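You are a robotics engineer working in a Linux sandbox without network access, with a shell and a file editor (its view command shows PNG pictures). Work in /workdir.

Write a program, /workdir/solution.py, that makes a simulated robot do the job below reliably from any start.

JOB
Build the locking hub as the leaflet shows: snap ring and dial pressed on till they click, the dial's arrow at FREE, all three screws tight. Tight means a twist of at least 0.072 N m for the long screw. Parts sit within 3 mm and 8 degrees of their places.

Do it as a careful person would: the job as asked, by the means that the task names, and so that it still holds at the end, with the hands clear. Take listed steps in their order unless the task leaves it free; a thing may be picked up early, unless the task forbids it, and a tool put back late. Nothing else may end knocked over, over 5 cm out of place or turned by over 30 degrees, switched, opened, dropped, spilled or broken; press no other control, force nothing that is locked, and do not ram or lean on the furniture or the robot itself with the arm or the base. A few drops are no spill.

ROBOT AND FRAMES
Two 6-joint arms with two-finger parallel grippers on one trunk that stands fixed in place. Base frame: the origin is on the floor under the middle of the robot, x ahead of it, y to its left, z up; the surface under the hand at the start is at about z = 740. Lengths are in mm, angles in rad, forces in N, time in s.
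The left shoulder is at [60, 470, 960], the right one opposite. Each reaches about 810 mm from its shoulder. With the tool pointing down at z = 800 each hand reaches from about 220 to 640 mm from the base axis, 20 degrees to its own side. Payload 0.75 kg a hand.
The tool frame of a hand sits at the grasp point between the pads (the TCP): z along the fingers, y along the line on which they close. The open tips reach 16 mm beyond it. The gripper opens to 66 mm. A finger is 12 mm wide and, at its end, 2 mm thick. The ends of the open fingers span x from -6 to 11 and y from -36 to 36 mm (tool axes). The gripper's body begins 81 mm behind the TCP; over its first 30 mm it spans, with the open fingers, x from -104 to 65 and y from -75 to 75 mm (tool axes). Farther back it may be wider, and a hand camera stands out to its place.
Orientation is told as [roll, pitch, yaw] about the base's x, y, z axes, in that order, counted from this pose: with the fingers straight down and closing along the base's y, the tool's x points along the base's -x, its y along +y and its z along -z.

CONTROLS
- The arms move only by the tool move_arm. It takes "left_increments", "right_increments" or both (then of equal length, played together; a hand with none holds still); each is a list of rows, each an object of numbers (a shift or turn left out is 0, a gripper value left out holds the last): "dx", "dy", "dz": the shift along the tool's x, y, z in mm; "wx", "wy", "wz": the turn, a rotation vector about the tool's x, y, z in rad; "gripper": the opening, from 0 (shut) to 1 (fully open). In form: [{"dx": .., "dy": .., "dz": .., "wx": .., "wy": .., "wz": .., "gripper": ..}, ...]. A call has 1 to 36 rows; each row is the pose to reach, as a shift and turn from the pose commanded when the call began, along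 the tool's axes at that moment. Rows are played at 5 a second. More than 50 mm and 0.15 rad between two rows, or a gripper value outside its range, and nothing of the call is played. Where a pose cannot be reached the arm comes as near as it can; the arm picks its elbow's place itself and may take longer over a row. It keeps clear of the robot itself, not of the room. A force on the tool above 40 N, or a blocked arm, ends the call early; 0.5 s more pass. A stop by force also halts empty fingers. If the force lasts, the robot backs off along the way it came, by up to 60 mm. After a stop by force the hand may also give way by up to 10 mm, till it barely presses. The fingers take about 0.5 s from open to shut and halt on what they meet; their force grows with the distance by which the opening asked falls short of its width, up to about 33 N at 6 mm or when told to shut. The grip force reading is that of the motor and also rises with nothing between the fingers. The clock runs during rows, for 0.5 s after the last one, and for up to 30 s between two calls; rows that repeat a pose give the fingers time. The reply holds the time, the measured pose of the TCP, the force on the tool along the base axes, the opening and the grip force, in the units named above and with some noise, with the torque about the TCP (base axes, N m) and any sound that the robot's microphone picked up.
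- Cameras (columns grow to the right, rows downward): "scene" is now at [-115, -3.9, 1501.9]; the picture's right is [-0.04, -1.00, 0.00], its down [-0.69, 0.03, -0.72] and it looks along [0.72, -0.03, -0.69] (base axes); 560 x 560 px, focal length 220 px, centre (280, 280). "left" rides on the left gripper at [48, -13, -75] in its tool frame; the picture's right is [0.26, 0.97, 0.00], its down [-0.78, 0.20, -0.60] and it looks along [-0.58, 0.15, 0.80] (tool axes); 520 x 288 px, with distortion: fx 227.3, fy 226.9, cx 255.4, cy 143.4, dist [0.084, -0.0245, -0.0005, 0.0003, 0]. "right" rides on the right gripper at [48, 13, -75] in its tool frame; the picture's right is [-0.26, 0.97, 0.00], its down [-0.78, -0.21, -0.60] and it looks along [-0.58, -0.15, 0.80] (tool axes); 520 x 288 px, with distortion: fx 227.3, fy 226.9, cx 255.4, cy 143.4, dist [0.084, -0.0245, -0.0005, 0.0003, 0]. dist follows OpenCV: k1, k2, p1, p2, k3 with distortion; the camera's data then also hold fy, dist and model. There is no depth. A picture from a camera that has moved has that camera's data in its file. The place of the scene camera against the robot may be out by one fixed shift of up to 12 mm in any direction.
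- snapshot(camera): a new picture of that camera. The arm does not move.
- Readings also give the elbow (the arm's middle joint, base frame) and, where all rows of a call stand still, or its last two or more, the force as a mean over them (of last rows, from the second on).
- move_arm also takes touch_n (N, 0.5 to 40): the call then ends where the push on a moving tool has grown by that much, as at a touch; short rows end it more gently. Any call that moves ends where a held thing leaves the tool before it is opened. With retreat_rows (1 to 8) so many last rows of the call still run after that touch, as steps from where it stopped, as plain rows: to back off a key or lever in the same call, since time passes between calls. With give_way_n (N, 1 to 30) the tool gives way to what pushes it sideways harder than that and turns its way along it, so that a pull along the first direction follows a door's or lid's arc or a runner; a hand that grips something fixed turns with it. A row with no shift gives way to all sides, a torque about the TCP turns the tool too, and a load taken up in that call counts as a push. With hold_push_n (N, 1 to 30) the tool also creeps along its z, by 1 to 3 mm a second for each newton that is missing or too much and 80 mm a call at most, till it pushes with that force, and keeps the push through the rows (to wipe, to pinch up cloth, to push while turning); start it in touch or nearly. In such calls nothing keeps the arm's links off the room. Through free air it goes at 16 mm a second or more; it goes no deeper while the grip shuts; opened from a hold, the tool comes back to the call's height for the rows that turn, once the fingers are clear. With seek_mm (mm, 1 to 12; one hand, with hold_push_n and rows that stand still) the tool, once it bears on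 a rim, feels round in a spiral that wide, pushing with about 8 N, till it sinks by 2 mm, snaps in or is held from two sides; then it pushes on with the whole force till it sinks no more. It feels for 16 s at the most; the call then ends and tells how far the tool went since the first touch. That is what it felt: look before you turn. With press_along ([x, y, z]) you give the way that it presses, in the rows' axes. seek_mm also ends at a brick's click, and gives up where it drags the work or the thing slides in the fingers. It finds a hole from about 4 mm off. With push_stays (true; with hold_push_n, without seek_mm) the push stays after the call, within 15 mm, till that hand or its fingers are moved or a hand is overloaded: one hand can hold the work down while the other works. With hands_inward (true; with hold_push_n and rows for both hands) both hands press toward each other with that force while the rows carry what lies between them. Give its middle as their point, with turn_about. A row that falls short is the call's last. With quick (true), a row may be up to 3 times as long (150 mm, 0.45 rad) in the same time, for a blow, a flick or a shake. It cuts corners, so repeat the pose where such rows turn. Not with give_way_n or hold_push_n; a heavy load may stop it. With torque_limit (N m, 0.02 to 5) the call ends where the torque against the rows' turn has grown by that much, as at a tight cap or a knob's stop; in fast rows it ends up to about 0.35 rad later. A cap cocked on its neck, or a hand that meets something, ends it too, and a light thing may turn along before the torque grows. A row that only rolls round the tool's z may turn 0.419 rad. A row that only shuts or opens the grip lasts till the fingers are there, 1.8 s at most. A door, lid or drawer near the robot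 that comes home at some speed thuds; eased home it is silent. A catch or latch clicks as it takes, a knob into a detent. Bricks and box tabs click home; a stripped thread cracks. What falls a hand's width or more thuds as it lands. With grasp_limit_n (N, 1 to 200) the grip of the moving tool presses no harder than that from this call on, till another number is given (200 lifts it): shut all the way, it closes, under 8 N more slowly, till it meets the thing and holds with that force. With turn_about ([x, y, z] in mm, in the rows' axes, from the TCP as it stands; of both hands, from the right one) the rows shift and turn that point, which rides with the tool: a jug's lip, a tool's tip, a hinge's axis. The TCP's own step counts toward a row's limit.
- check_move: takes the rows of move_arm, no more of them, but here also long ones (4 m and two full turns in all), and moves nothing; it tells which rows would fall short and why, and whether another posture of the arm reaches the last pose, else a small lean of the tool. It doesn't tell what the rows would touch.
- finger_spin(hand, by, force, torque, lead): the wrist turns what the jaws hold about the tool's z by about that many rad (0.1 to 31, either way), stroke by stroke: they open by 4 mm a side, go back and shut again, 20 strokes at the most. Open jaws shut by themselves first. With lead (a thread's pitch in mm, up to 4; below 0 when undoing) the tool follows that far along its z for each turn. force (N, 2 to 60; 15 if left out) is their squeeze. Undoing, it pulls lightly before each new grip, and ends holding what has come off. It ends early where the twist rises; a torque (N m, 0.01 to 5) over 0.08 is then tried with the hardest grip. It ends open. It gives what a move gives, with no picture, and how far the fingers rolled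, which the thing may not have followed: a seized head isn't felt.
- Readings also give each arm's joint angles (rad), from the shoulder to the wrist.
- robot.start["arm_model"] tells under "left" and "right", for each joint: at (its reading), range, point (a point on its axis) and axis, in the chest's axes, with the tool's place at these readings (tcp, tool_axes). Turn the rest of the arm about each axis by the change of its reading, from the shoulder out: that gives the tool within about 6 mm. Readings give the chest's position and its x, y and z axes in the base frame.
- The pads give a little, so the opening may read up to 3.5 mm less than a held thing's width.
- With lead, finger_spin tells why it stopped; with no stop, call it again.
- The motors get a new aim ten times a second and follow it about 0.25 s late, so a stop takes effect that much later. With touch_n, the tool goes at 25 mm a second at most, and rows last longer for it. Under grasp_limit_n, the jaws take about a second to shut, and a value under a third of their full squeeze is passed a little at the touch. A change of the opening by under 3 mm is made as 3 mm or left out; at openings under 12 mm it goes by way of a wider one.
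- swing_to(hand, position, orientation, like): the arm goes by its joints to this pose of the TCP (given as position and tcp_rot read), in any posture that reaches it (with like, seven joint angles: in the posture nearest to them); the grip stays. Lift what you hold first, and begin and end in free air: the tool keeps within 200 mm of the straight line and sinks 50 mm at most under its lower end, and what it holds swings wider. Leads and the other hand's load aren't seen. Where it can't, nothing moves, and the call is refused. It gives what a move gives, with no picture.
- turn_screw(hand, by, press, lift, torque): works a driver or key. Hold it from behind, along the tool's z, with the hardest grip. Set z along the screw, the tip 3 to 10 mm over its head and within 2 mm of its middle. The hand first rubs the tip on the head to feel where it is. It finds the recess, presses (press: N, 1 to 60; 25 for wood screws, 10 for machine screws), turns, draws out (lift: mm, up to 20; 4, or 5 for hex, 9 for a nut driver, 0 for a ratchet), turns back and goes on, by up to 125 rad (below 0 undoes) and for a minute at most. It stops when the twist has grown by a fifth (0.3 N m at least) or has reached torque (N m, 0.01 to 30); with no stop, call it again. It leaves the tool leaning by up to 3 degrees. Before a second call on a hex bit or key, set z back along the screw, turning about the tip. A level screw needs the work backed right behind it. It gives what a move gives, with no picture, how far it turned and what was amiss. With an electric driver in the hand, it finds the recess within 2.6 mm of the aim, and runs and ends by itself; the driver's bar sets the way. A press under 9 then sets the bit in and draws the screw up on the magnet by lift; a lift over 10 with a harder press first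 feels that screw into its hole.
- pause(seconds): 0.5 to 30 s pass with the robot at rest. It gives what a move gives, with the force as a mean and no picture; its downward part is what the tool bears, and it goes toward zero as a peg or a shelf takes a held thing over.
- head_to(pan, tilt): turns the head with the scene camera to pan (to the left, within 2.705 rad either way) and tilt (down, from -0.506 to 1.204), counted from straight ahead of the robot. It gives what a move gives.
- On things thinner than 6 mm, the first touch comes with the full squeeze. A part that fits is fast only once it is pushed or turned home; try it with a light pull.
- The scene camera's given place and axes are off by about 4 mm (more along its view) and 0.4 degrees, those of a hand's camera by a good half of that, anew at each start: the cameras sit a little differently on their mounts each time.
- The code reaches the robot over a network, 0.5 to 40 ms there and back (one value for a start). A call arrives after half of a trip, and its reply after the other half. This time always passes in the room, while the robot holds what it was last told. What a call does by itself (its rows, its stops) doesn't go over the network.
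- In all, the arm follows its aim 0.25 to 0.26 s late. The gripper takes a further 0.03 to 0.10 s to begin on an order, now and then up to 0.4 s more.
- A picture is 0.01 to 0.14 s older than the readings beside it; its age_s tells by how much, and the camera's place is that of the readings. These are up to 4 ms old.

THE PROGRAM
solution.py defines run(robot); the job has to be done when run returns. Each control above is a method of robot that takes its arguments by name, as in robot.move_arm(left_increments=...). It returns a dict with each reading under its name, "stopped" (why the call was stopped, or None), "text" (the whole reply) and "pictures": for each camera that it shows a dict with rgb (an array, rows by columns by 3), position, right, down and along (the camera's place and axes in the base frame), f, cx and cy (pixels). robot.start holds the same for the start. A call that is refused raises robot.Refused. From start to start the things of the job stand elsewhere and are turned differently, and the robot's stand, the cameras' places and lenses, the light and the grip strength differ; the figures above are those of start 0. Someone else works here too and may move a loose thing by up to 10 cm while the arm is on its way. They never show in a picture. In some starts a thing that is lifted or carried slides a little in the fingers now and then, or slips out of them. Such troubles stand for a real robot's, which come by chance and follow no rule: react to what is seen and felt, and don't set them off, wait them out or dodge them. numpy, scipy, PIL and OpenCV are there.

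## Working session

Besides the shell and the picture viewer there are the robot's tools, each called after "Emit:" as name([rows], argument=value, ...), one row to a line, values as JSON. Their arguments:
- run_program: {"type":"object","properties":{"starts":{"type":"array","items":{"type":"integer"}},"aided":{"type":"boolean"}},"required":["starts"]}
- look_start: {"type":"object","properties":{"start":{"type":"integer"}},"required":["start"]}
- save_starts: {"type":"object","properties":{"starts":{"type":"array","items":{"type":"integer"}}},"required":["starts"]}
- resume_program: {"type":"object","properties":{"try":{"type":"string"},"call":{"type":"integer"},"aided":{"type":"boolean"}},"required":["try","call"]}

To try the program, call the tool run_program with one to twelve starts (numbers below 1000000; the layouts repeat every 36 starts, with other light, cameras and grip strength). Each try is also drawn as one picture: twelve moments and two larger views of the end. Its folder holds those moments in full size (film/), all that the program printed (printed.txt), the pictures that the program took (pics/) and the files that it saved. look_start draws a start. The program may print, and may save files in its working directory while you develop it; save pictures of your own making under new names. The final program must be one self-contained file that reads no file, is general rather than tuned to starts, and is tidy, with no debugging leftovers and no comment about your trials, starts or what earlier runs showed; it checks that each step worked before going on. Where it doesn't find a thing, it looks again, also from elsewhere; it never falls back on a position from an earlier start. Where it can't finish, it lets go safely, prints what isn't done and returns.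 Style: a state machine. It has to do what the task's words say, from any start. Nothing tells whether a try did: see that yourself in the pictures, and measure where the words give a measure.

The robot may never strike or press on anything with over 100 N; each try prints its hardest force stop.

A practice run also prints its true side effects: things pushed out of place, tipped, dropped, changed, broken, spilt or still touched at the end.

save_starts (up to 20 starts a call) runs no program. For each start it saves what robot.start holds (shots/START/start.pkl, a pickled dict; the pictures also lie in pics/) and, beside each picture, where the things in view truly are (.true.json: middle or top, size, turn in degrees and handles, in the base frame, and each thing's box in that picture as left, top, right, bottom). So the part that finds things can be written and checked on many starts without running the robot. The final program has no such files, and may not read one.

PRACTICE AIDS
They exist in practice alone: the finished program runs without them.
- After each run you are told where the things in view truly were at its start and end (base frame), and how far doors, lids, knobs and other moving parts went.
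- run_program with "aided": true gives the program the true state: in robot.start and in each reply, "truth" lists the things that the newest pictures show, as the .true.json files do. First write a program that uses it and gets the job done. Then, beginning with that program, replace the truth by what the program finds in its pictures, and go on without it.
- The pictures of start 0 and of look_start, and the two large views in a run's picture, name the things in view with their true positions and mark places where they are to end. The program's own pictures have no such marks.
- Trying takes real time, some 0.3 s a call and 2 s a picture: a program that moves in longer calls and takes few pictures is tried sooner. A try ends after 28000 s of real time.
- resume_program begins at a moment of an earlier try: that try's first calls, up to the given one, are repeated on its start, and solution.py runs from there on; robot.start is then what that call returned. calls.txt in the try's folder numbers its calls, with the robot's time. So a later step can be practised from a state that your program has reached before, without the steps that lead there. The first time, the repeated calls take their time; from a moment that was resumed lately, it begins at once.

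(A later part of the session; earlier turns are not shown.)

```bash
cd /workdir && cat src/d_fit.py && cat src/f_plan.py
```

```text
# ---------------------------------------------------------------- shapes and their fitting
#
# An edge sample is a row of four vectors: its point, the direction of the edge, the direction that
# leads off the face that it bounds, and the tone by which that face stands out from what is beside it.

def polygon(radius, centre=(0, 0), n=None):
    """Corners that run anticlockwise round a circle and close on the first."""
    n = n or int(np.clip(2.6 * radius, 16, 110))
    angles = np.arange(n + 1) * 2 * np.pi / n
    return np.c_[np.cos(angles), np.sin(angles)] * radius / np.cos(np.pi / n) + centre[:2]


def rounded_square(half, power=2.7):
    corners = unit(polygon(18.0))
    return corners * half / (abs(corners) ** power).sum(1, keepdims=True) ** (1 / power)


def rectangle(half_x, half_y, centre=(0, 0)):
    return np.array([[1, 1], [-1, 1], [-1, -1], [1, -1], [1, 1]]) * [half_x, half_y] + np.array(centre, float)


def segment(a, b, out, tone, n):
    a, b = np.array(a, float), np.array(b, float)
    t = (np.arange(n)[:, None] + 0.5) / n
    return np.c_[a + t * (b - a), np.tile(np.r_[unit(b - a), out, tone], (n, 1))]


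def rim(corners, z, tone, step=2.0, hole=False):
    """Level edges through corners that run anticlockwise round a face, or round a hole in it."""
    corners = np.c_[np.array(corners, float), np.full(len(corners), z)]
    return np.vstack([segment(a, b, unit(np.cross(b - a, -UP if hole else UP)), tone, max(1, int(norm(b - a) / step)))
                      for a, b in zip(corners, corners[1:])])


def circle(radius, z, tone, centre=(0, 0), hole=False):
    return rim(polygon(radius, centre), z, tone, hole=hole)


def tube(outer, z0, z1, inner=0.0, centre=(0, 0)):
    return np.array([centre[0], centre[1], outer, inner, z0, z1], float)


class Wall:
    """An upright wall round a convex solid or a bore. Which of its edges show depends on the eye."""

    def __init__(self, corners, z0, z1, tone, bevel=0.3, foot=True, top=True, brow=None, hole=False, step=2.0):
        self.corners, self.z0, self.z1, self.tone, self.hole, self.step = corners, z0, z1, tone, hole, step
        self.rims = []
        for wanted, z, way in ((foot, z0, -1), (top, z1, 1)):
            edges = rim(corners, z, tone, step, hole)
            edges[:, :3] -= bevel * (edges[:, 6:9] + way * UP)
            self.rims += [(edges, z, way)] * wanted
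        if brow is not None:
            edges = rim(corners, z1, brow, step, hole)
            edges[:, :3] -= 2 * bevel * edges[:, 6:9]
            self.rims.append((edges, z1, -1))

    def outline(self, eye):
        found = [edges[(((eye - edges[:, :3]) * edges[:, 6:9]).sum(1) > 0) != ((eye[2] - z) * way > 0)]
                 for edges, z, way in self.rims]
        to = self.corners[:-1] - eye[:2]
        middle = to.mean(0)
        bearing = np.arctan2(to @ [-middle[1], middle[0]], to @ middle)
        if not self.hole and np.ptp(bearing) < 2.2:
            for k, side in ((bearing.argmax(), 1), (bearing.argmin(), -1)):
                found.append(segment([*self.corners[k], self.z0 + 1], [*self.corners[k], self.z1 - 1],
                                     side * unit(np.cross(UP, [*to[k], 0])), self.tone,
                                     int(max(3, 1.5 * (self.z1 - self.z0) / self.step))))
        return found


class Shape:
    """A thing's fixed edges, its walls, and the tubes by which it hides what lies behind it."""

    def __init__(self, edges=(), walls=(), tubes=()):
        self.edges, self.walls, self.tubes = list(edges), list(walls), np.array(tubes).reshape(-1, 6)

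    def outline(self, eye):
        edges = np.vstack([np.zeros((0, 12)), *self.edges, *(e for wall in self.walls for e in wall.outline(eye))])
        return edges[~self.hides(edges[:, :3], eye)]

    def hides(self, P, eye):
        """Which points cannot be seen from the eye."""
        x, y, outer, inner, z0, z1 = self.tubes.T
        ray = unit(eye - P)[:, :, None]
        climb = np.where(abs(ray[:, 2]) < 1e-6, 1e-6, ray[:, 2])
        first, last = np.sort([(z0 - P[:, 2:]) / climb, (z1 - P[:, 2:]) / climb], 0)
        first, u, v = np.maximum(first, 0.5), P[:, :1] - x, P[:, 1:2] - y
        nearest = np.clip(-(u * ray[:, 0] + v * ray[:, 1]) / (1.000001 - climb ** 2), first, last)
        r = [np.hypot(u + t * ray[:, 0], v + t * ray[:, 1]) for t in (nearest, first, last)]
        return ((first < last) & (r[0] < outer) & (np.maximum(r[1], r[2]) > inner)).any(1)


class Thing:
    """A shape at a pose."""

    def __init__(self, shape, pose):
        self.shape, self.pose = shape, pose


def edges_in_view(shape, T, eye, others=()):
    """The edge samples of a shape at pose T that show past other shapes, each given with its pose."""
    edges = shape.outline(apply(inv(T), eye))
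    for other, S in others:
        edges = edges[~other.hides(apply(inv(S) @ T, edges[:, :3]), apply(inv(S), eye))]
    return edges


def project_edges(picture, T, edges):
    """Edge samples in a picture, and the directions along and across them. T is in the camera's frame."""
    P = apply(T, edges[:, :3])
    uv = picture.pixels(P)
    along = unit(picture.pixels(P + 0.1 * edges[:, 3:6] @ T[:3, :3].T) - uv)
    across = np.c_[along[:, 1], -along[:, 0]]
    off_face = picture.pixels(P + 0.1 * edges[:, 6:9] @ T[:3, :3].T) - uv
    return uv, along, across * np.where((off_face * across).sum(1) < 0, -1, 1)[:, None]


def edge_strength(slope, edges):
    """How well slopes of tone (samples, places, channels) agree with what each edge sample expects."""
    unsigned = np.sqrt((slope @ LIGHT) ** 2 + 0.6 * (slope @ BLUE) ** 2)
    return np.where(edges[:, 9:].any(1)[:, None], -np.einsum("nsc,nc->ns", slope, edges[:, 9:]), unsigned)


class Match:
    """The steps in tone that lie across a thing's edge samples in one picture."""

    def __init__(self, picture, T, edges, reach):
        uv, along, across = project_edges(picture, T, edges)
        steps = np.arange(-reach - 1.5, reach + 1.51, 0.5)
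        line = uv[:, None] + steps[:, None] * across[:, None]
        profile = sum(sample(picture.tones, line + k * along[:, None]) for k in (-0.8, 0, 0.8)) / 3
        strength = edge_strength(2 * ndimage.gaussian_filter1d(profile, 1.2, axis=1, order=1, mode="nearest"), edges)
        middle = strength[:, 1:-1]
        peaks = (middle >= strength[:, :-2]) & (middle > strength[:, 2:]) & (middle > 1.5) & picture.clear(line[:, 1:-1])
        merit = np.where(peaks, np.sqrt(abs(middle)) * np.exp(-0.5 * (steps[1:-1] / (0.9 * reach)) ** 2), 0)
        rows, best = np.arange(len(uv)), merit.argmax(1) + 1
        before, peak, after = (strength[rows, best + k] for k in (-1, 0, 1))
        offset = steps[best] + 0.25 * (before - after) / np.minimum(before - 2 * peak + after, -1e-6)
        seen = picture.clear(uv)
        found = seen & (merit.max(1) > 0)
        self.picture, self.seen, self.points, self.across = picture, int(seen.sum()), edges[found, :3], across[found]
        self.targets, self.weights = (uv + across * offset[:, None])[found], np.minimum(peak[found] / 7, 1)

    def weigh(self, T, scale):
        """What the match tells of a small motion of the thing, and where it pulls it."""
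        P = apply(T, self.points)
        miss = ((self.targets - self.picture.pixels(P)) * self.across).sum(1)
        gain = self.across * self.picture.focal / P[:, 2:]
        push = np.c_[gain, -(gain * P[:, :2]).sum(1) / P[:, 2]] @ T[:3, :3]
        J = np.c_[push, np.cross(self.points, push)]
        trust = self.weights / (1 + (miss / scale) ** 2) ** 2
        self.merit = float((np.sqrt(self.weights) / (1 + miss ** 4)).sum())
        return J.T @ (J * trust[:, None]), J.T @ (trust * miss)


def doubt(sigmas, node=None, about=None):
    """The covariance of a pose from its doubts in mm and rad: along its own axes, or those of another frame."""
    A = np.eye(6) if node is None else adjoint(inv(node.pose) @ about)
    return A @ np.diag(np.square(sigmas)) @ A.T


class Fit:
    """Fits things to pictures. Those things and cameras whose doubt is given move; the others stay.

    `riding` names the camera that a thing is carried with. `hiding` lists things that only hide the others.
    """

    def __init__(self, things, pictures, doubts, reaches=(5, 3, 2), starts=(), riding=(), hiding=()):
        self.poses = {node: node.pose for node in (*things, *pictures, *hiding)}
        self.poses.update(starts)
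        self.slots = {node: slice(6 * k, 6 * k + 6) for k, node in enumerate(doubts)}
        for reach in reaches:
            views = [(picture, thing, self.visible(thing, picture, (*things, *hiding)))
                     for picture in pictures for thing in things]
            self.matches = {(picture, thing): Match(picture, self.between(picture, thing), edges, reach)
                            for picture, thing, edges in views if len(edges)}
            for k in range(4):
                self.settle(doubts, dict(riding), max(0.5, 0.35 * reach * 0.7 ** k))

    def between(self, a, b):
        return inv(self.poses[a]) @ self.poses[b]

    def visible(self, thing, picture, others):
        return edges_in_view(thing.shape, self.poses[thing], self.poses[picture][:3, 3],
                             [(other.shape, self.poses[other]) for other in others if other is not thing])

    def settle(self, doubts, riding, scale):
        """One step toward the poses that agree best with the matches and with what was believed."""
        ties = [(*pair, *match.weigh(self.between(*pair), scale)) for pair, match in self.matches.items()]
        for node, covariance in doubts.items():
            carrier, information = riding.get(node), np.linalg.inv(covariance)
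            believed = self.poses[carrier] @ inv(carrier.pose) @ node.pose if carrier else node.pose
            ties.append((carrier, node, information, -information @ untwist(inv(believed) @ self.poses[node])))
        self.information, total = np.zeros((6 * len(doubts),) * 2), np.zeros(6 * len(doubts))
        for a, b, information, pull in ties:
            A = np.zeros((6, len(total)))
            if a in self.slots:
                A[:, self.slots[a]] = -adjoint(self.between(b, a))
            if b in self.slots:
                A[:, self.slots[b]] = np.eye(6)
            self.information += A.T @ information @ A
            total += A.T @ pull
        step = np.linalg.solve(self.information, total)
        for node, slot in self.slots.items():
            self.poses[node] = self.poses[node] @ twist(step[slot])

    def covariance(self, node):
        return np.linalg.inv(self.information)[self.slots[node], self.slots[node]]

    def score(self, *nodes, least=20):
        """The share of the edges in view that were found in their places: of all, of a thing, or in a picture."""
        matches = [match for pair, match in self.matches.items() if all(node in pair for node in nodes)]
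        return sum(match.merit for match in matches) / max(sum(match.seen for match in matches), least)


def agreement(shape, picture, T, shifts, hiding=()):
    """How well the outline of a shape at pose T lies on the picture's edges, for each of some shifts."""
    edges = edges_in_view(shape, T, picture.pose[:3, 3], [(other.shape, other.pose) for other in hiding])
    if not len(edges):
        return np.zeros(len(shifts))
    edges = edges[::1 + len(edges) * len(shifts) // 150000]
    across = project_edges(picture, inv(picture.pose) @ T, edges)[2]
    uv = picture.project(apply(T, edges[:, :3])[:, None] + shifts)
    slope = sum(sample(picture.slopes[k], uv) * across[:, k, None, None] for k in (0, 1))
    clear = picture.clear(uv)
    return (np.clip(edge_strength(slope, edges) / 4, -0.3, 1) * clear).sum(0) / np.maximum(clear.sum(0), len(edges) / 2)


def peaks(shape, picture, guesses, span, count, hiding=()):
    """The likeliest poses of a shape among those that lie within `span` mm beside some guesses."""
    step = max(norm(guesses[0][:3, 3] - picture.pose[:3, 3]) / 150.0, span / 40.0)
    ticks = np.arange(-int(span / step), int(span / step) + 1) * step
    shifts, found = np.array([[x, y, 0.0] for x in ticks for y in ticks]), []
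    for guess in guesses:
        value = agreement(shape, picture, guess, shifts, hiding).reshape(len(ticks), -1)
        found += [(value.flat[k], shifted(guess, shifts[k]))
                  for k in np.flatnonzero(value == ndimage.maximum_filter(value, 5))]
    return [T for _, T in sorted(found, key=lambda peak: -peak[0])[:count]]


def best_turns(shape, pictures, T, period, count=2):
    """The likeliest turns of a shape about its own axis."""
    turns = [T @ pose(R=rot_z(a)) for a in np.arange(0, period, 0.06)]
    merit = [sum(agreement(shape, picture, S, np.zeros((1, 3)))[0] for picture in pictures) for S in turns]
    best = np.flatnonzero(merit == ndimage.maximum_filter1d(merit, 5, mode="wrap"))
    return [turns[k] for k in sorted(best, key=lambda k: -merit[k])[:count]]


def refine(shape, pictures, T, sigmas, reaches=(5, 3, 2), hiding=()):
    """The score and the pose of a shape that is fitted from a guess."""
    thing = Thing(shape, T)
    fit = Fit([thing], pictures, {thing: doubt(sigmas, thing, pose(T[:3, 3]))}, reaches, hiding=hiding)
    return fit.score(), fit.poses[thing]


def spots(shape, pictures, guesses, span, sigmas, period=0.0, tries=3, hiding=()):
    """Poses of a shape near some guesses, the likeliest first; at any turn if its look repeats only after `period`."""
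    starts = peaks(shape, pictures[-1], guesses, span, tries, hiding)
    if period:
        centred = [refine(shape, pictures, T, np.r_[sigmas[:5], 1e-3], (4, 2), hiding)[1] for T in starts]
        starts = [S for T in centred for S in best_turns(shape, pictures, T, period)]
    return ranked((-score, T) for score, T in (refine(shape, pictures, T, sigmas, hiding=hiding) for T in starts))


def spot(shape, pictures, guesses, span, sigmas, period=0.0, tries=3, hiding=()):
    """The score and the pose of a shape near some guesses."""
    return refine(shape, pictures, spots(shape, pictures, guesses, span, sigmas, period, tries, hiding)[0], sigmas, (2,), hiding)


def cross_in(picture, middle):
    """How clearly a picture shows a screw's light cross near a point, and how that is turned."""
    ticks = np.arange(-3.0, 3.1, 0.2)
    centres = middle + np.array([[x, y, 0] for x, y in product(ticks, ticks)])
    rings = np.array([polar(radius, k * np.pi / 16) for radius in (1.5, 1.9, 2.3, 2.7) for k in range(32)])
    tones = sample(picture.tones, picture.project(centres[:, None] + rings)).mean(2).reshape(-1, 4, 32).mean(1)
    waves = np.fft.ifft(tones)[:, 1:16]
    wave = waves[(abs(waves[:, 3]) - 0.3 * np.linalg.norm(waves[:, :3], axis=1)).argmax()]
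    return abs(wave[3]) / (norm(abs(wave)) + 1e-6), np.angle(wave[3]) / 4


def fit_mount(data, sign, width):
    """A hand camera's true place on its hand, from the outline of the fingers."""
    near, far, back, outer = FINGER
    one = [(0.85 * near + 0.15 * far, 0.85 * far + 0.15 * near, [0, -1, 1], 8),
           (0.97 * far + 0.03 * back, back, [-1, -1, 0], 25), (0.95 * near + 0.05 * outer, outer, [1, 0, 0.3], 25)]
    edges = [segment(*on_fingers(np.array([a, b]), width)[k], np.array(out) * [1, side, 1], DARK, n)
             for a, b, out, n in one for k, side in enumerate((1, -1))]
    fingers, picture = Thing(Shape(edges), inv(nominal_mount(sign))), Picture(data, np.eye(4))
    fits = [Fit([fingers], [picture], {fingers: doubt([3, 3, 3, 0.004, 0.004, 0.004])}, (8, 5, 3, 2),
                {fingers: fingers.pose @ pose(3.5 * (np.array(shift) - 1))}) for shift in np.ndindex(3, 3, 3)]
    best = max(fits, key=Fit.score)
    return best.score(), inv(best.poses[fingers])


# ---------------------------------------------------------------- room and grips

HEADINGS = np.radians(np.arange(0, 360, 10))
LEANS = np.array([0.0, 0.1, 0.2, 0.28, 0.35, 0.42, 0.48, 0.54, 0.6, 0.66, 0.72, 0.78, 0.86, 0.94])
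SLANTS = (-0.68, -0.6, -0.53, 0.0, 0.3, 0.55, 0.8, 0.88, 0.95)
TURNS = np.array([pose(R=rot_z(turn)) for turn in HEADINGS])
SWING_STEP = 0.06

# Points on the hand and its wrist, each with the room that it needs.
FINGER_POINTS = np.array([[x, y, 17.6 - s, 0.5 + 0.06 * s] for s in (0, 4, 9, 15, 23, 33, 45, 60, 80)
                          for x in np.linspace(-1.5 - 0.36 * s, 8.3 + 0.2 * s, 3)
                          for y in (0.09 * s, min(2 + 0.4 * s, 24.0))])
BODY_POINTS = np.array([[x, y, -81, 5] for x in (-30, 0, 30) for y in np.arange(-75, 76, 15)]
                       + [[x, y, z, 4] for x, z in ((57, -68), (70, -85)) for y in (-27, -13, 0, 13, 27)]
                       + [[x, y, -81, 5] for x in (-104, -80, -55) for y in (-30, 0, 30)]
                       + [[0, 0, z, 42] for z in (-130, -165, -200)], float)
SIGHT_LINE = np.array([[48 - 45 * t, y * (1 - t), -75 + 89 * t, 2.0] for t in np.arange(0.15, 0.8, 0.08) for y in (-13, 13)])
PAD = np.array([[x, 0, 18.2 - 0.122 * (8.3 - x) - s] for s in np.arange(0, 9, 0.5)
                for x in np.linspace(-1.5 - 0.36 * s, 8.3 + 0.2 * s, 21)])


def hand_points(opening):
    fingers = [np.c_[points, FINGER_POINTS[:, 3]] for points in on_fingers(FINGER_POINTS[:, :3], opening)]
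    return np.vstack([*fingers, BODY_POINTS])


def bulk(arm, opening=0.0):
    """Points on a hand and on what it holds, each with the room that it needs."""
    points = [hand_points(max(arm.width, opening))]
    if arm.held:
        hull = arm.held.part.hull(arm.held.pose)
        points.append(np.c_[np.vstack([hull, (hull[::2] + hull[1::2]) / 2]), np.full(36, 2.0)])
    return np.vstack(points)


def apart(T, points, other):
    """The room that is left between a hand at poses T and the other hand."""
    P, others = carry(T, points), bulk(other)
    room = (cdist(P.reshape(-1, 3), apply(other.tool, others[:, :3])) - others[:, 3]).min(1)
    return (room.reshape(P.shape[:-1]) - points[:, 3]).min(-1)


def block(T, top, radius=0.0, half=(0, 0)):
    """Something that stands on the table: a box with rounded corners, or a cylinder."""
    return np.array([T[0, 3], T[1, 3], yaw_of(T), half[0], half[1], radius, top])


def gaps(P, blocks):
    """The distances from points to blocks; below zero inside."""
    x, y, yaw, half_x, half_y, radius, top = np.array(blocks).T
    dx, dy = P[..., :1] - x, P[..., 1:2] - y
    u = abs(dx * np.cos(yaw) + dy * np.sin(yaw)) - half_x
    v = abs(dy * np.cos(yaw) - dx * np.sin(yaw)) - half_y
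    side = np.hypot(np.maximum(u, 0), np.maximum(v, 0)) + np.minimum(np.maximum(u, v), 0) - radius
    over = P[..., 2:3] - top
    return np.hypot(np.maximum(side, 0), np.maximum(over, 0)) + np.minimum(np.maximum(side, over), 0)


def clearance(T, points, blocks):
    """The room that is left round the hand at poses T."""
    blocks = np.array(blocks)
    near = gaps(T[..., :3, 3].reshape(-1, 3), blocks).min(0)
    return (gaps(carry(T, points), blocks[near <= max(160.0, near.min())]).min(-1) - points[:, 3]).min(-1)


def pinch_pose(place, heading, lean):
    """The tool's pose with the lowest few millimetres of the pads round a place, and their ends level with it."""
    pad = PAD @ tool_axes(0, lean).T
    lowest = pad[:, 2].min()
    middle = pad[pad[:, 2] < lowest + 4.0, 0].mean()
    return pose(place - rot_z(heading) @ [middle, 0, lowest], tool_axes(heading, lean))


def grip_pose(part, heading, lean, side=1):
    """The tool's pose in the frame of a part that stands."""
    return pinch_pose(rot_z(heading) @ [0, side * part.aside, part.low], heading, lean)


def lying_grips(part, T):
    """The tool's poses in the frame of a rod that lies at T: near its upper end, with the fingertips just off the ground."""
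    place = apply(T, [0, 0, part.height - (6.5 if part.shape is PIN else 11.0)]) - UP * (part.radius - 0.8)
    along = np.arctan2(T[1, 2], T[0, 2])
    return inv(T) @ np.array([pinch_pose(place, along + turn, lean) for turn in (0, np.pi) for lean in SLANTS])


def tips_height(T):
    """The height at which the fingertips end, in the frame that the tool's pose is given in."""
    return apply(T, PAD)[:, 2].min()


def fingertip(R):
    """The point of the tool with which the shut fingers touch a level face."""
    heights = PAD @ R[2]
    return PAD[heights < heights.min() + 0.8].mean(0)


def swing(arm, T, grip, give=0.0):
    """The tool's poses as it turns clockwise about a part that it holds upright, or tipped by up to `give` to reach."""
    azimuth = arm.azimuth(T[:3, 3])
    turns = azimuth - heading_of(T @ grip) + np.arange(2.4, -2.4, -SWING_STEP)
    places = np.array([T @ pose(R=rot_z(turn)) for turn in turns])
    tips = np.clip((arm.stretch(places @ grip) - EASY_STRETCH) / 180.0, 0, give)
    places[:, :3, :3] = Rotation.from_rotvec(np.outer(tips, polar(1.0, azimuth - np.pi / 2))).as_matrix() @ places[:, :3, :3]
    return places @ grip


def all_grips(part):
    """A part's grips, by heading and then by side and lean, what each is worth in itself, and which can lift it."""
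    sides = (1, -1) if part.aside else (1,)
    grips = np.array([[grip_pose(part, heading, lean, side) for side in sides for lean in LEANS] for heading in HEADINGS])
    allowed = np.where(abs(wrap(HEADINGS, np.pi)) >= part.avoid, 0.0, -9.0)
    leans = np.tile(LEANS, len(sides))
    cost = 0.5 * np.minimum(leans / part.steep, 1) ** 2 + 3.0 * np.maximum(leans - 0.72, 0) * (leans <= part.steep)
    return grips, allowed[:, None] - cost, leans <= part.steep


def ease(arm, T, lift, points, blocks, close=()):
    """How comfortable working poses are, from 0 up to 2, or -1 where they will not do.

    The hand has to reach `lift` mm higher too. It should have room to `blocks`, and a clear view past them,
    and must not touch those in `close`.
    """
    slack = np.minimum(arm.slack(T), arm.slack(shifted(T, UP * lift)) + 3.0)
    value, reached = np.full(slack.shape, -1.0), slack >= 0
    if reached.any():
        T = T[reached]
        room = np.where(clearance(T, points, close) < 0, -1.0, clearance(T, points, blocks))
        comfort = np.sqrt(np.clip(slack[reached] / 28.0, 0, 1)) + np.sqrt(np.clip(room / 10.0, 0, 1))
        value[reached] = np.where(room < 0, -1.0, comfort * np.where(clearance(T, SIGHT_LINE, blocks) < 0, 0.6, 1.0))
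    return value


def longest_arc(arm, poses, points, blocks, slack):
    """The longest run of these poses that an arm can pass through."""
    runs, count = ndimage.label((arm.slack(poses) > slack) & (clearance(poses, points, blocks) > 0))
    return max([poses[runs == k + 1] for k in range(count)], key=len, default=poses[:0])


class Clutter(Thing):
    """Blocks, as something that hides other things in a picture."""

    def __init__(self, blocks):
        super().__init__(self, np.eye(4))
        self.blocks = np.array(blocks)

    def hides(self, P, eye):
        near = self.blocks[gaps(P.mean(0), self.blocks) < 140] if len(P) else []
        if not len(near):
            return np.zeros(len(P), bool)
        return gaps(P[:, None] + unit(eye - P)[:, None] * np.arange(1.4, 9.0, 0.6)[:, None] ** 2, near).min((1, 2)) < -1


def viewpoints(arm, target, distance, blocks, leans=(0.0, 0.15, 0.3, 0.45, 0.6, 0.75)):
    """Poses from which the hand's camera sees a point just beyond the open fingers, with their headings."""
    sight = unit(np.array([-17.0, 0.0, 50.0]) - arm.mount[:3, 3])
    points, views = hand_points(OPENING), []
    for lean in leans:
        for turn in np.arange(-1.2, 1.21, 0.2):
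            R = tool_axes(arm.azimuth(target) + turn, lean)
            T = pose(target - R @ (arm.mount[:3, 3] + distance * sight), R)
            if arm.slack(T) > 6 and clearance(T, points, blocks) > 12:
                views.append((turn, lean, T))
    return views


def watch_pose(arm, R, target, distance, blocks):
    """The pose with these axes from which the camera sees a point between the fingers, backed off till there is room."""
    sight = unit(np.array([10.0, 0.0, 52.0]) - arm.mount[:3, 3])
    T, points = pose(target - R @ (arm.mount[:3, 3] + distance * sight), R), hand_points(OPENING)
    for _ in range(30):
        if clearance(T, points, blocks) > 8:
            break
        T = shifted(T, UP * 2 - 2 * R[:, 2])
    return arm.raised(T, 0)
```

```bash
cd /workdir && cat src/h_work.py
```

```text
# ---------------------------------------------------------------- the bench

OFFSET_DOUBT = np.array([0.03, 0.015, 0.02, 0.035, 0.04, 0.035, 8.0, 8.0, 5.0])
SIGHTING_DOUBT = [0.25, 0.25, 0.3, 0.003, 0.003, 0.002]
SURE, SEEN, FAINT, UNSEEN = 0.72, 0.55, 0.44, 0.33
ROOM = 22.0
TRUNK = block(np.eye(4), 886.0, half=(166, 800))
TABLE_TOP = block(pose([500, 0, 0]), TABLE, half=(900, 900))
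HEAD_ROOM = block(pose([500, 0, 0]), 840.0, half=(900, 900))
FINGER_GAP = 17.0
OVER_COVER = 55.0
SHOVE_STEP, SHOVE_GAP = 4.0, 8.0


def keep_turn(part, T, like):
    """Of the poses in which a part looks just as at T, the one that is turned most like another."""
    turn = yaw_of(inv(T) @ like)
    return T @ pose(R=rot_z(turn - wrap(turn, part.period) if part.period else turn))


def towed(T, point, shift):
    """Where a round part that stands on its rim ends up when a point of it is drawn by a level shift."""
    for _ in range(8):
        side = np.cross(UP, T[:3, :3] @ point) / 45.0
        step = np.linalg.solve(np.eye(3) + np.outer(side, side), shift * [1, 1, 0] / 8)
        T = pose(T[:3, 3] + step, rot_z(side @ step / 45.0) @ T[:3, :3])
    return T


class Hold:
    """A part in a hand, with its pose in the tool's frame."""

    def __init__(self, part, pose, width):
        self.part, self.pose, self.width = part, pose, width

    def nose(self):
        return (self.pose @ self.part.nose)[:3, 3]


class Move:
    """How a part is taken next, and where to: to a place on the table, or, with none, to the hub at some turn.

    With a `shift`, it is not taken, but shoved by that much.
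    """

    def __init__(self, worth, arm, grip, turn=0.0, place=None, dragged=False, shift=None):
        self.worth, self.arm, self.grip, self.turn, self.place, self.dragged = worth, arm, grip, turn, place, dragged
        self.shift, self.axes = shift, None


NO_MOVE = Move(-9.0, None, None)


def best_move(moves):
    return max(moves, key=lambda move: move.worth, default=NO_MOVE)


class Bench:
    """What is known of the bench and of the arms' errors, and the ways that the hands can take over it."""

    def __init__(self, robot):
        left, right = self.arms = [Arm(robot, "left"), Arm(robot, "right")]
        left.partner, right.partner = right, left
        self.parts, self.driver, self.fitted = list_parts(), make_driver(), []
        self.base, self.sightings = Thing(BASE, None), []
        self.floors, self.holders, self.tall = [], {}, [HEAD_ROOM]
        self.tabletop, self.margin = None, None
        self.setbacks, self.chance = 0, np.random.default_rng(0)

    def loose(self):
        return [part for part in (*self.parts, self.driver) if part not in self.fitted]

    def whim(self, shape=()):
        """Something to add to the worth of choices, so that after a setback another one gets its turn."""
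        return self.chance.normal(0, min(0.06 * self.setbacks, 0.25), shape)

    # -- room

    def outline(self, part, shrink=0.0):
        hull = part.hull(part.pose)
        middle = hull.mean(0)
        if lying(part.pose):
            along = rot_z(np.arctan2(part.pose[1, 2], part.pose[0, 2]))
            return block(pose(middle, along), hull[:, 2].max(), half=(part.height / 2, part.radius))
        return block(pose(middle), hull[:, 2].max() - shrink, np.hypot(*(hull - middle)[:, :2].T).max() - shrink)

    def surroundings(self, without=None):
        """All that the hands have to keep clear of, but for the hub."""
        loose = [part for part in self.loose() if part is not without and part.pose is not None]
        return [TABLE_TOP, TRUNK, *self.floors, *self.holders.values(), *self.tall, *map(self.outline, loose)]

    def hub(self, shrink=0.0):
        """The hub as far as it is built."""
        if self.base.pose is None:
            return []
        T = self.base.pose
        return [block(T, FLANGE - 18, half=(59, 71)), block(T, FLANGE - shrink, 48), block(T, FLANGE + 33 - shrink, 9),
                *[self.outline(part, shrink) for part in self.fitted]]

    def blocks(self, without=None):
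        return self.surroundings(without) + self.hub()

    def grounds(self):
        """What a part could rest on."""
        plate = block(self.base.pose, FLANGE - 22, half=(59, 71))
        return np.array([TABLE_TOP, *self.floors, plate, block(self.base.pose, FLANGE, 48)])

    def grounded(self, part):
        """A part's pose, moved onto what it rests on if it was measured a little over or under that."""
        hull, grounds = part.hull(part.pose), self.grounds()
        lowest = hull[hull[:, 2].argmin()]
        place = lowest if part.leans(part.pose) else hull.mean(0)
        rises = grounds[gaps(np.r_[place[:2], TABLE - 1], grounds) < 0, 6] - lowest[2]
        rise = min(rises[rises > rises.max() - 7], key=abs)
        return shifted(part.pose, UP * rise) if -7 < rise < 10 and part is not self.driver else part.pose

    def routes(self, arm, T, opening):
        """Paths to a pose: those with room enough, from the lowest on, and at last the roomiest."""
        points, blocks = bulk(arm, opening or 0.0), self.blocks(arm.held and arm.held.part)

        def room(poses):
            return np.minimum(clearance(poses, points, blocks), apart(poses, points, arm.partner) - 10.0).min()

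        tight, routes = min(ROOM, room(np.array([arm.tool, T])) + 5.0), []
        for detour, levels in (([], (0, *range(810, 1021, 30))), ([arm.rest], (0, 900, 990))):
            for level in levels:
                stops = [arm.raised(arm.tool, level), *detour, arm.raised(T, level)]
                across = [q for a, b in zip(stops, stops[1:]) for q in arm.joint_path(arm.joints(a), arm.joints(b))]
                path = arm.line_path(arm.tool, stops[0], 25.0) + across + arm.line_path(stops[-1], T, 20.0)
                routes.append((min(room(np.array([arm.true_pose(q) for q in across])), ROOM if level or detour else tight), path))
                if routes[-1][0] >= ROOM:
                    yield path
                    if level > 880:
                        break
        yield max(routes, key=lambda route: route[0])[1]

    def travel(self, arm, goals, opening=None):
        """Takes a hand, over everything on the way, to a pose or to the first of some poses that it can get to."""
        blocks, first = self.blocks(arm.held and arm.held.part), None
        if not len(goals):
            raise Trouble("there is no room for the hand")
        for T in np.reshape(goals, (-1, 4, 4))[:10]:
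            narrow = arm.held or clearance(T, bulk(arm, opening or 0.0), blocks) < ROOM - 5.0
            near = arm.raised(T, T[2, 3] + 20.0) if narrow else T
            paths = self.routes(arm, near, opening)
            first = first or (T, narrow, next(self.routes(arm, near, opening)))
            path = next(filter(arm.can_follow, paths), None)
            if path:
                break
        else:
            T, narrow, path = first
            say('  NO CHECKED WAY')
        stopped = arm.follow(path, opening)
        if stopped == OUT_OF_REACH or narrow and not stopped:
            stopped = norm(arm.miss(T, PINCH)) > 60.0 or arm.line(T, 8.0)
        if stopped and (stopped != OUT_OF_REACH or norm(arm.miss(T, PINCH)) > 12.0):
            raise Trouble("the hand was stopped on its way")
        return T

    def park(self, arm):
        self.travel(arm, arm.rest)

    def use(self, arm):
        """Clears the other hand out of this one's way."""
        other = arm.partner
        if other.tool[1, 3] * -other.sign < 370 or other.tool[2, 3] < 940:
            self.park(other)

    # -- the hub, and the arms' errors

    def landmarks(self):
        """What the hub is known by in a picture, and the rest of it."""
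        marks = [part for part in self.fitted if part.shape in (BODY, CLUTCH, CAM, COVER)]
        return [self.base, *marks], [part for part in self.fitted if part not in marks]

    def locate(self, arm, picture, q, span, sigmas, hiding=()):
        """Finds the hub in a picture taken with joints q, and takes that into the estimate of the arms' errors."""
        marks, rest = self.landmarks()
        doubts = {picture: doubt(sigmas, picture, self.base.pose)}
        found = peaks(BASE, picture, [self.base.pose], span, 4, self.fitted)
        starts = [self.base.pose @ inv(T) @ picture.pose for T in found]
        fit = max((Fit(marks, [picture], doubts, (8, 5, 3, 2), {picture: start}, hiding=[*rest, *hiding])
                   for start in starts), key=Fit.score)
        say('  hub', arm.side, 'pic', picture.index, 'score %.2f' % fit.score(), untwist(inv(self.base.pose) @ picture.pose @ inv(fit.poses[picture]) @ self.base.pose) * DEG)
        note(fit)
        if fit.score() < SEEN:
            return None
        picture.pose = fit.poses[picture]
        covariance = 0.3 * fit.covariance(picture) + doubt(SIGHTING_DOUBT, picture, self.base.pose)
        self.sightings.append((arm, q, inv(picture.pose) @ self.base.pose, np.linalg.inv(np.linalg.cholesky(covariance))))
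        return picture.pose

    def calibrate(self, base_doubt=1e-3):
        """Finds the arms' errors, and the base's place if that is in doubt, from all sightings of the hub."""
        base = np.r_[self.base.pose[:2, 3], yaw_of(self.base.pose)]
        scale, believed = np.r_[OFFSET_DOUBT, OFFSET_DOUBT, base_doubt * np.array([1, 1, 0.01])], np.r_[np.zeros(18), base]

        def misses(x):
            self.base.pose = pose([x[18], x[19], FLANGE], rot_z(x[20]))
            for arm, offsets in zip(self.arms, (x[:9], x[9:18])):
                arm.offsets, arm.trim = offsets, np.eye(4)
            world = inv(self.base.pose)
            return np.concatenate([(x - believed) / scale] + [weight @ untwist(seen @ world @ arm.true_pose(q) @ arm.mount)
                                                              for arm, q, seen, weight in self.sightings])

        start = np.r_[self.arms[0].offsets, self.arms[1].offsets, base]
        left = misses(least_squares(misses, start, x_scale=scale, loss="soft_l1", f_scale=2.0, max_nfev=12).x)
        say('  calibrated', len(self.sightings), 'rms %.2f' % np.sqrt((left[21:] ** 2).mean()), *[arm.offsets * np.r_[[100] * 6, 1, 1, 1] for arm in self.arms], self.base.pose[:2, 3])
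        for arm in self.arms:
            arm.set_trim(np.eye(4))

    # -- plans

    def free_spots(self, part, dragged):
        """Free places on the table that a part can be carried or dragged to: the roomiest near a few handy points."""
        grid, blocks = self.tabletop, self.blocks(part)[1:]
        room = np.minimum(gaps(grid, blocks).min(1), self.margin - 25.0) - part.radius
        wishes = self.base.pose[:3, 3] * [1, 0, 1] + [[-150, y, 0] for y in (0, 90, -90, 220, -220, 380, -380)]
        merits = [np.minimum(room, 45) - 0.3 * np.linalg.norm(grid - wish, axis=1) - 1e6 * (room < 14) for wish in wishes]
        if dragged:
            way = part.pose[:3, 3] + np.linspace(0, 1, 24)[:, None, None] * (grid - part.pose[:3, 3])
            rooms = gaps(way, blocks).min(2) - part.radius
            barred = (rooms.min(0) < np.minimum(rooms[0] - 1.0, 7.0)) | (room < 10)
            merits = [np.minimum(room, 25) - np.linalg.norm(grid - arm.shoulder, axis=1) - 1e6 * barred
                      - cost * np.linalg.norm(grid - part.pose[:3, 3], axis=1) for arm in self.arms for cost in (0.2, 0.5, 0.7)]
        return [pose(grid[k]) for k in sorted({int(merit.argmax()) for merit in merits if merit.max() > -1e5})]

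    def comfort(self, part, poses, lift, opening):
        """For each arm, how comfortable these poses are for the hand that takes a part."""
        outside, hub = self.surroundings(part), self.hub(1.5)
        return np.array([ease(arm, poses, lift, hand_points(opening), outside, hub) for arm in self.arms])

    def route(self, part):
        """The first move of the best way to bring a part home: at once, or set down once or twice on the way."""
        grips, worth, lifts = all_grips(part)

        def turned(E):
            return np.array([np.roll(E, -k, 1) for k in range(len(HEADINGS))])

        def both(A, B, allowed=lifts):
            return np.where((np.minimum(A, B) >= 0) & allowed, np.minimum(A, B) + 0.15 * np.maximum(A, B) + worth, -9)

        def best(value, step=1, spot=None, dragged=False):
            value = value + self.whim(value.shape) / 2 + self.whim((2, 1, 1))
            k, side, heading, j = np.unravel_index(value.argmax(), value.shape)
            place = None if spot is None else spot @ TURNS[k]
            return Move(value.max(), self.arms[side], grips[heading, j], HEADINGS[k * step], place, dragged)

        here = self.comfort(part, part.pose @ grips, self.lift(part) + 5, part.opening)
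        here = np.minimum(here, np.maximum(here - 1.2 * abs((part.pose @ grips)[..., 2, 1]), 0))
        step = max(1, round(part.period / HEADINGS[1]))
        homes = turned(self.comfort(part, self.goal(part, part.free) @ grips, part.entry - part.free + 25, part.span + 4))[::step]
        moves = [best(both(here, homes), step)]
        if moves[0].worth < 1.5 and part.shape is not SCREW:
            slides = not lifts.all() and part.pose[2, 3] < TABLE + 4
            spots = [(spot, dragged) for dragged in (False, True)[:1 + slides] for spot in self.free_spots(part, dragged)]
            tables = [turned(self.comfort(part, spot @ grips, 30, part.opening)) for spot, _ in spots]
            last = [both(E, homes.max(0)).max((1, 2, 3)) for E in tables]
            slight = (abs(wrap(HEADINGS - yaw_of(part.pose))) < 0.6)[:, None, None, None]
            for (spot, dragged), E, end in zip(spots, tables, last):
                first = both(here, E, slight if dragged else lifts)
                further = [(E, end), max(zip(tables, last), key=lambda pair: pair[1].max())]
                later = np.array([max(np.minimum(both(A, B).max((1, 2, 3)), e).max() for B, e in further) for A in E])
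                toil = dragged * norm((spot - part.pose)[:2, 3]) / 1000
                for cost, onward in ((0.35 + toil, end[:, None, None, None]), (0.7 + toil, later[:, None, None, None])):
                    moves.append(best(np.minimum(first, onward) + 0.1 * (first + onward - 4) - cost, 1, spot, dragged))
        return best_move(moves)

    def raising(self, part, T):
        """The first move for a rod that lies at T: slantwise to the hub or to stand on the table, or else to lie handier."""
        grips, moves = lying_grips(part, T), []
        slantwise = grips[:, 2, 2] < -0.48

        def comfort(places, lift=30.0):
            return self.comfort(part, places[:, None] @ grips, lift, part.opening)

        def low(places):
            E = comfort(places)
            return E + 0.7 * (E >= 0)

        release = part.free + max(part.low - min(map(tips_height, grips[slantwise])), 0)
        homes = np.where(slantwise, comfort(self.goal(part, release) @ TURNS, part.entry - release + 25), -1)
        here, options = low(T[None]), [(0.0, [None] * len(TURNS), homes)]
        for spot in self.free_spots(part, False):
            places = np.array([part.laid(turn[:3, :3] @ T[:3, :3], spot[:3, 3]) for turn in TURNS])
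            onward = np.minimum(low(places), homes.max(1, keepdims=True)).max((0, 2))
            options.append((0.7, places, np.minimum(low(places), onward[:, None])))
            if part.shape is PIN:
                options.append((0.4, spot @ TURNS, np.where(slantwise, comfort(spot @ TURNS), -1)))
        for cost, places, E in options:
            value = np.where(np.minimum(here, E) >= 0, np.minimum(here, E) + 0.15 * (here + E - 4), -9) - cost
            value += 0.6 * -grips[:, 2, 2] * slantwise + self.whim(value.shape) / 2
            side, k, j = np.unravel_index(value.argmax(), value.shape)
            moves.append(Move(value.max(), self.arms[side], grips[j], HEADINGS[k], places[k]))
        return best_move(moves)

    def tight_route(self, pin):
        """For a pin that stands close beside something: the best move with the fingers a little off its axis."""
        T, blocks, middle = pin.pose, self.blocks(pin)[1:], apply(pin.pose, UP * pin.low)
        _, away = best_of((gaps(middle + polar(4.0, angle), blocks).min(), polar(1.0, angle)) for angle in HEADINGS)
        pin.pose = shifted(T, away * (3.0 + np.clip(pin.radius + 1.0 - gaps(middle, blocks).min(), 0, 5)))
        move, pin.pose = self.route(pin), T
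        move.grip = shifted(move.grip, 3.0 * away @ T[:3, :3])
        return move

    def shove_along(self, part, way, hole):
        """The longest and handiest shove along a direction that the shut fingertips can give: by a hole, or from the side."""
        middle, points, others = part.hull(part.pose).mean(0), hand_points(0.0), self.blocks(part)
        points[len(points) - len(BODY_POINTS):, 3] += 4.0
        steps, moves = np.outer(np.arange(0, 90, SHOVE_STEP), way), []
        track = np.array([towed(part.pose, hole, step) for step in steps])
        rooms = gaps(middle + track[:, :3, 3] - part.pose[:3, 3], others[1:]).min(1) - part.radius
        most, leans = first_of(rooms < min(rooms[0] - 2.0, 6.0)), LEANS[5::2] if hole.any() else LEANS[1::2]
        for arm, turn, lean in product(self.arms, np.arange(-0.6, 0.61, 0.15), leans if most > 6 else []):
            tips = apply(part.pose, hole) if hole.any() else middle + UP * 0.2 * part.height
            poses = np.tile(pinch_pose(tips, arm.azimuth(middle) + turn, lean), (len(steps), 1, 1))
            back = 0 if hole.any() else (clearance(shifted(poses, -steps), points, [self.outline(part)]) > 6.0).argmax()
            poses = shifted(poses, steps - steps[back])[:most]
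            comfort = ease(arm, poses, 20, points, others, self.hub())
            count = first_of(comfort < 0)
            if count > 6:
                moves.append(Move(count / 10 + comfort[:count].mean() - lean, arm, inv(part.pose) @ poses[0],
                                  place=track[count - 1 - 2 * bool(back)], shift=steps[count - 1]))
        return best_move(moves)

    def shoving(self, part):
        """For a part that no hand can take: the shove that leaves it best placed, if any leaves it better placed."""
        def remoteness():
            return min(norm(part.pose[:3, 3] - arm.shoulder) for arm in self.arms)

        start, before, moves = part.pose, remoteness(), []
        holes = [place + UP * (part.height - 2.0) for place in SCREW_PLACES] if part.shape is COVER else [np.zeros(3)]
        for angle in HEADINGS[::2]:
            move = best_move(self.shove_along(part, polar(1.0, angle), hole) for hole in holes)
            if move.arm:
                part.pose = move.place
                worth, gain, part.pose = self.route(part).worth, before - remoteness(), start
                move.worth = max(worth, -0.8) + 0.1 * move.worth + gain / 200
                if worth > -1 or gain > 10:
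                    moves.append(move)
        return best_move(moves)

    def way_down(self, arm, grip):
        """The handiest place at which the held part can be stood on the table with this grip."""
        part, moves = arm.held.part, []
        for spot in self.free_spots(part, False):
            comfort = ease(arm, spot @ TURNS @ grip, 30, hand_points(part.opening), self.surroundings(), self.hub())
            moves.append(Move(comfort.max() + self.whim(), arm, grip, 0.0, spot @ TURNS[comfort.argmax()]))
        return best_move(moves)

    def finger_stroke(self, screw):
        """The hand and the poses with which the fingers turn a screw farthest in one stroke."""
        T = self.goal(screw, OVER_COVER - screw.low)
        points, blocks = hand_points(FINGER_GAP), self.surroundings()
        strokes = [(arm, lean, longest_arc(arm, swing(arm, T, grip_pose(screw, 0, lean)), points, blocks, 4.0))
                   for arm in self.arms for lean in LEANS[2:]]
        arm, _, poses = max(strokes, key=lambda stroke: min(SWING_STEP * len(stroke[2]), 2.0) - stroke[1] + self.whim())
        say('  stroke', arm.side, 'lean', _, 'span', round(np.degrees(SWING_STEP * len(poses))))
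        return arm, poses[max(len(poses) // 2 - 18, 0):][:36]

    def driver_grip(self, screws):
        """The grip on the driver with which it is likeliest to get these screws tight."""
        driver, blocks, moves = self.driver, self.surroundings(self.driver), []
        for arm in self.arms:
            for lean in np.arange(0.3, 1.16, 0.05):
                grips = np.array([grip_pose(driver, heading, lean) for heading in HEADINGS])
                comfort = ease(arm, driver.pose @ grips, 50, hand_points(driver.opening), blocks, self.hub())
                arcs = [longest_arc(arm, swing(arm, self.goal(screw, driver.entry), grips[0], driver.give),
                                    hand_points(driver.span), blocks, 2.0) for screw in screws]
                for grip, value in zip(grips[comfort > 0], comfort[comfort > 0]):
                    odds = [screw.prospect(arc @ inv(grip))[0] for screw, arc in zip(screws, arcs)]
                    worth = sum(odds) + max(odds) + 0.2 * min(value, 1.4) - 0.15 * lean
                    moves.append(Move(worth + self.whim() / 6, arm, grip))
        return best_move(moves)

    def driver_arc(self, arm, screw):
        """The poses through which the held driver can sweep clockwise on a screw."""
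        poses = swing(arm, self.goal(screw, self.driver.entry), inv(arm.held.pose), self.driver.give)
        return longest_arc(arm, poses, hand_points(arm.width), self.surroundings(), -1.0) @ arm.held.pose

    def cover_handle(self, arm, cover):
        """The screw hole by which, and the tool's axes with which, the shut fingertips can best turn the cover.

        The hole that lies square to the lugs tips the cover least.
        """
        options = []
        for place, lean in product(SCREW_PLACES, LEANS[5:]):
            hole = place + UP * cover.height
            poses = np.array([pinch_pose(apply(cover.pose, hole), heading, lean) for heading in HEADINGS])
            comfort = ease(arm, poses, 20, hand_points(0.0), self.surroundings(cover), self.hub())
            worth = comfort + 0.5 * abs(poses[:, :3, 1] @ unit(np.cross(UP, place))) - 0.5 * lean - abs(place[1]) / 25
            options += [(value + self.whim(), (hole, T[:3, :3])) for value, T in zip(worth, poses)]
        return best_of(options)[1]

    def lift(self, part):
        """How far a part must rise to be clear of what it stands in or on."""
        blocks = np.array(self.blocks(part))
        under = gaps(np.r_[part.pose[:2, 3], TABLE - 1], blocks) < 0
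        return max(20.0, blocks[under, 6].max() + 8.0 - part.pose[2, 3])

    def goal(self, part, height, turn=0.0):
        """The pose of a part that is lined up with its mate, at a height over the flange."""
        mate = next((other for other in self.fitted if other.shape is part.mate), self.base)
        frame = self.base.pose if mate is self.base else mate.pose @ inv(mate.home)
        place = apply(frame, [*part.home[:2, 3], part.entry])
        return pose([place[0], place[1], FLANGE + height], rot_z(yaw_of(self.base.pose) + turn))

    def vantage(self, arm, part, R):
        """Poses with about these axes from which the hand's camera sees a part a little from the side, the best first."""
        blocks, clutter, hull = self.blocks(), Clutter(self.blocks(part)), part.hull(part.pose)
        P = np.vstack([hull[1::2], 0.3 * hull[::2] + 0.7 * hull[1::2], 0.7 * hull[::2] + 0.3 * hull[1::2]])
        top, views = apply(part.pose, [0, 0, (0.5 if lying(part.pose) else 0.8) * part.height]), []
        for turn, nod, side, ahead in product((0, 0.5, -0.5), (0, 0.3, 0.55), (45, -45), (0, 14)):
            axes = rot_z(turn) @ R @ rot_y(nod)
            T = watch_pose(arm, axes, top + axes @ [-ahead, side, 0], 135 + part.radius, blocks)
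            seen = np.mean([arm.sees(T, P + shift) for shift in 5 * np.vstack([np.eye(3), -np.eye(3)])], 0)
            seen = (seen * ~clutter.hides(P, apply(T, arm.mount[:3, 3]))).mean()
            views.append((abs(turn) + 0.8 * nod + T[2, 3] / 100 - 4 * seen - 0.1 * min(arm.slack(T), 0) + 3 * self.whim(), T))
        return ranked(views)

    def views_down(self, arm, point):
        """Poses from which a hand's camera looks down on a point from close by, each with how far it is from plumb."""
        points, blocks, views = hand_points(OPENING), self.blocks(), []
        for heading, lean, ahead in product(HEADINGS[::2], np.arange(-1.0, 0.5, 0.1), (-18, 0, 18)):
            R, sight = tool_axes(heading, lean), np.array([ahead, 0.0, 38.0]) - arm.mount[:3, 3]
            T = pose(point - R @ (arm.mount[:3, 3] + sight), R)
            views.append((np.arccos(-unit(sight) @ R[2]) + 0.001 * abs(ahead) + self.whim() / 3, T))
        return [(cost, T) for cost, T in views if arm.slack(T) > 4 and clearance(T, points, blocks) > 8]

    def posts(self, arm, target, unlike=None):
        """Where the other hand can watch this one at work on a point, the best first; maybe unlike a camera's place."""
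        eye, points, blocks = arm.partner, hand_points(OPENING)[::2, :3], self.blocks(arm.held and arm.held.part)
        hand = apply(arm.tool, points)
        hand, spindle, posts = np.vstack([hand, hand + UP * 50, hand - UP * 25]), [self.hub()[2]], []
        off_centre = norm((target - self.base.pose[:3, 3])[:2]) > 8
        for distance in (200, 225, 250, 300):
            for turn, lean, T in viewpoints(eye, (target + self.base.pose[:3, 3]) / 2, distance, blocks):
                room, ray = cdist(apply(T, points), hand).min(), unit(apply(T, eye.mount[:3, 3]) - target)
                crosswise = abs(unit(ray[:2]) @ arm.tool[:2, 1])
                hidden = off_centre and gaps(target + ray * np.arange(15, 60, 5)[:, None], spindle).min() < 8
                worth = min(room, 62) / 10 + 2 * crosswise - 2 * hidden - 2 * abs(lean - 0.45) - 0.4 * abs(turn) - distance / 80
                if unlike is not None:
                    worth += 8 * min(norm(ray - unit(unlike - target)), 0.7)
                posts.append((3 * self.whim() - worth, T))
        return ranked(posts)
```

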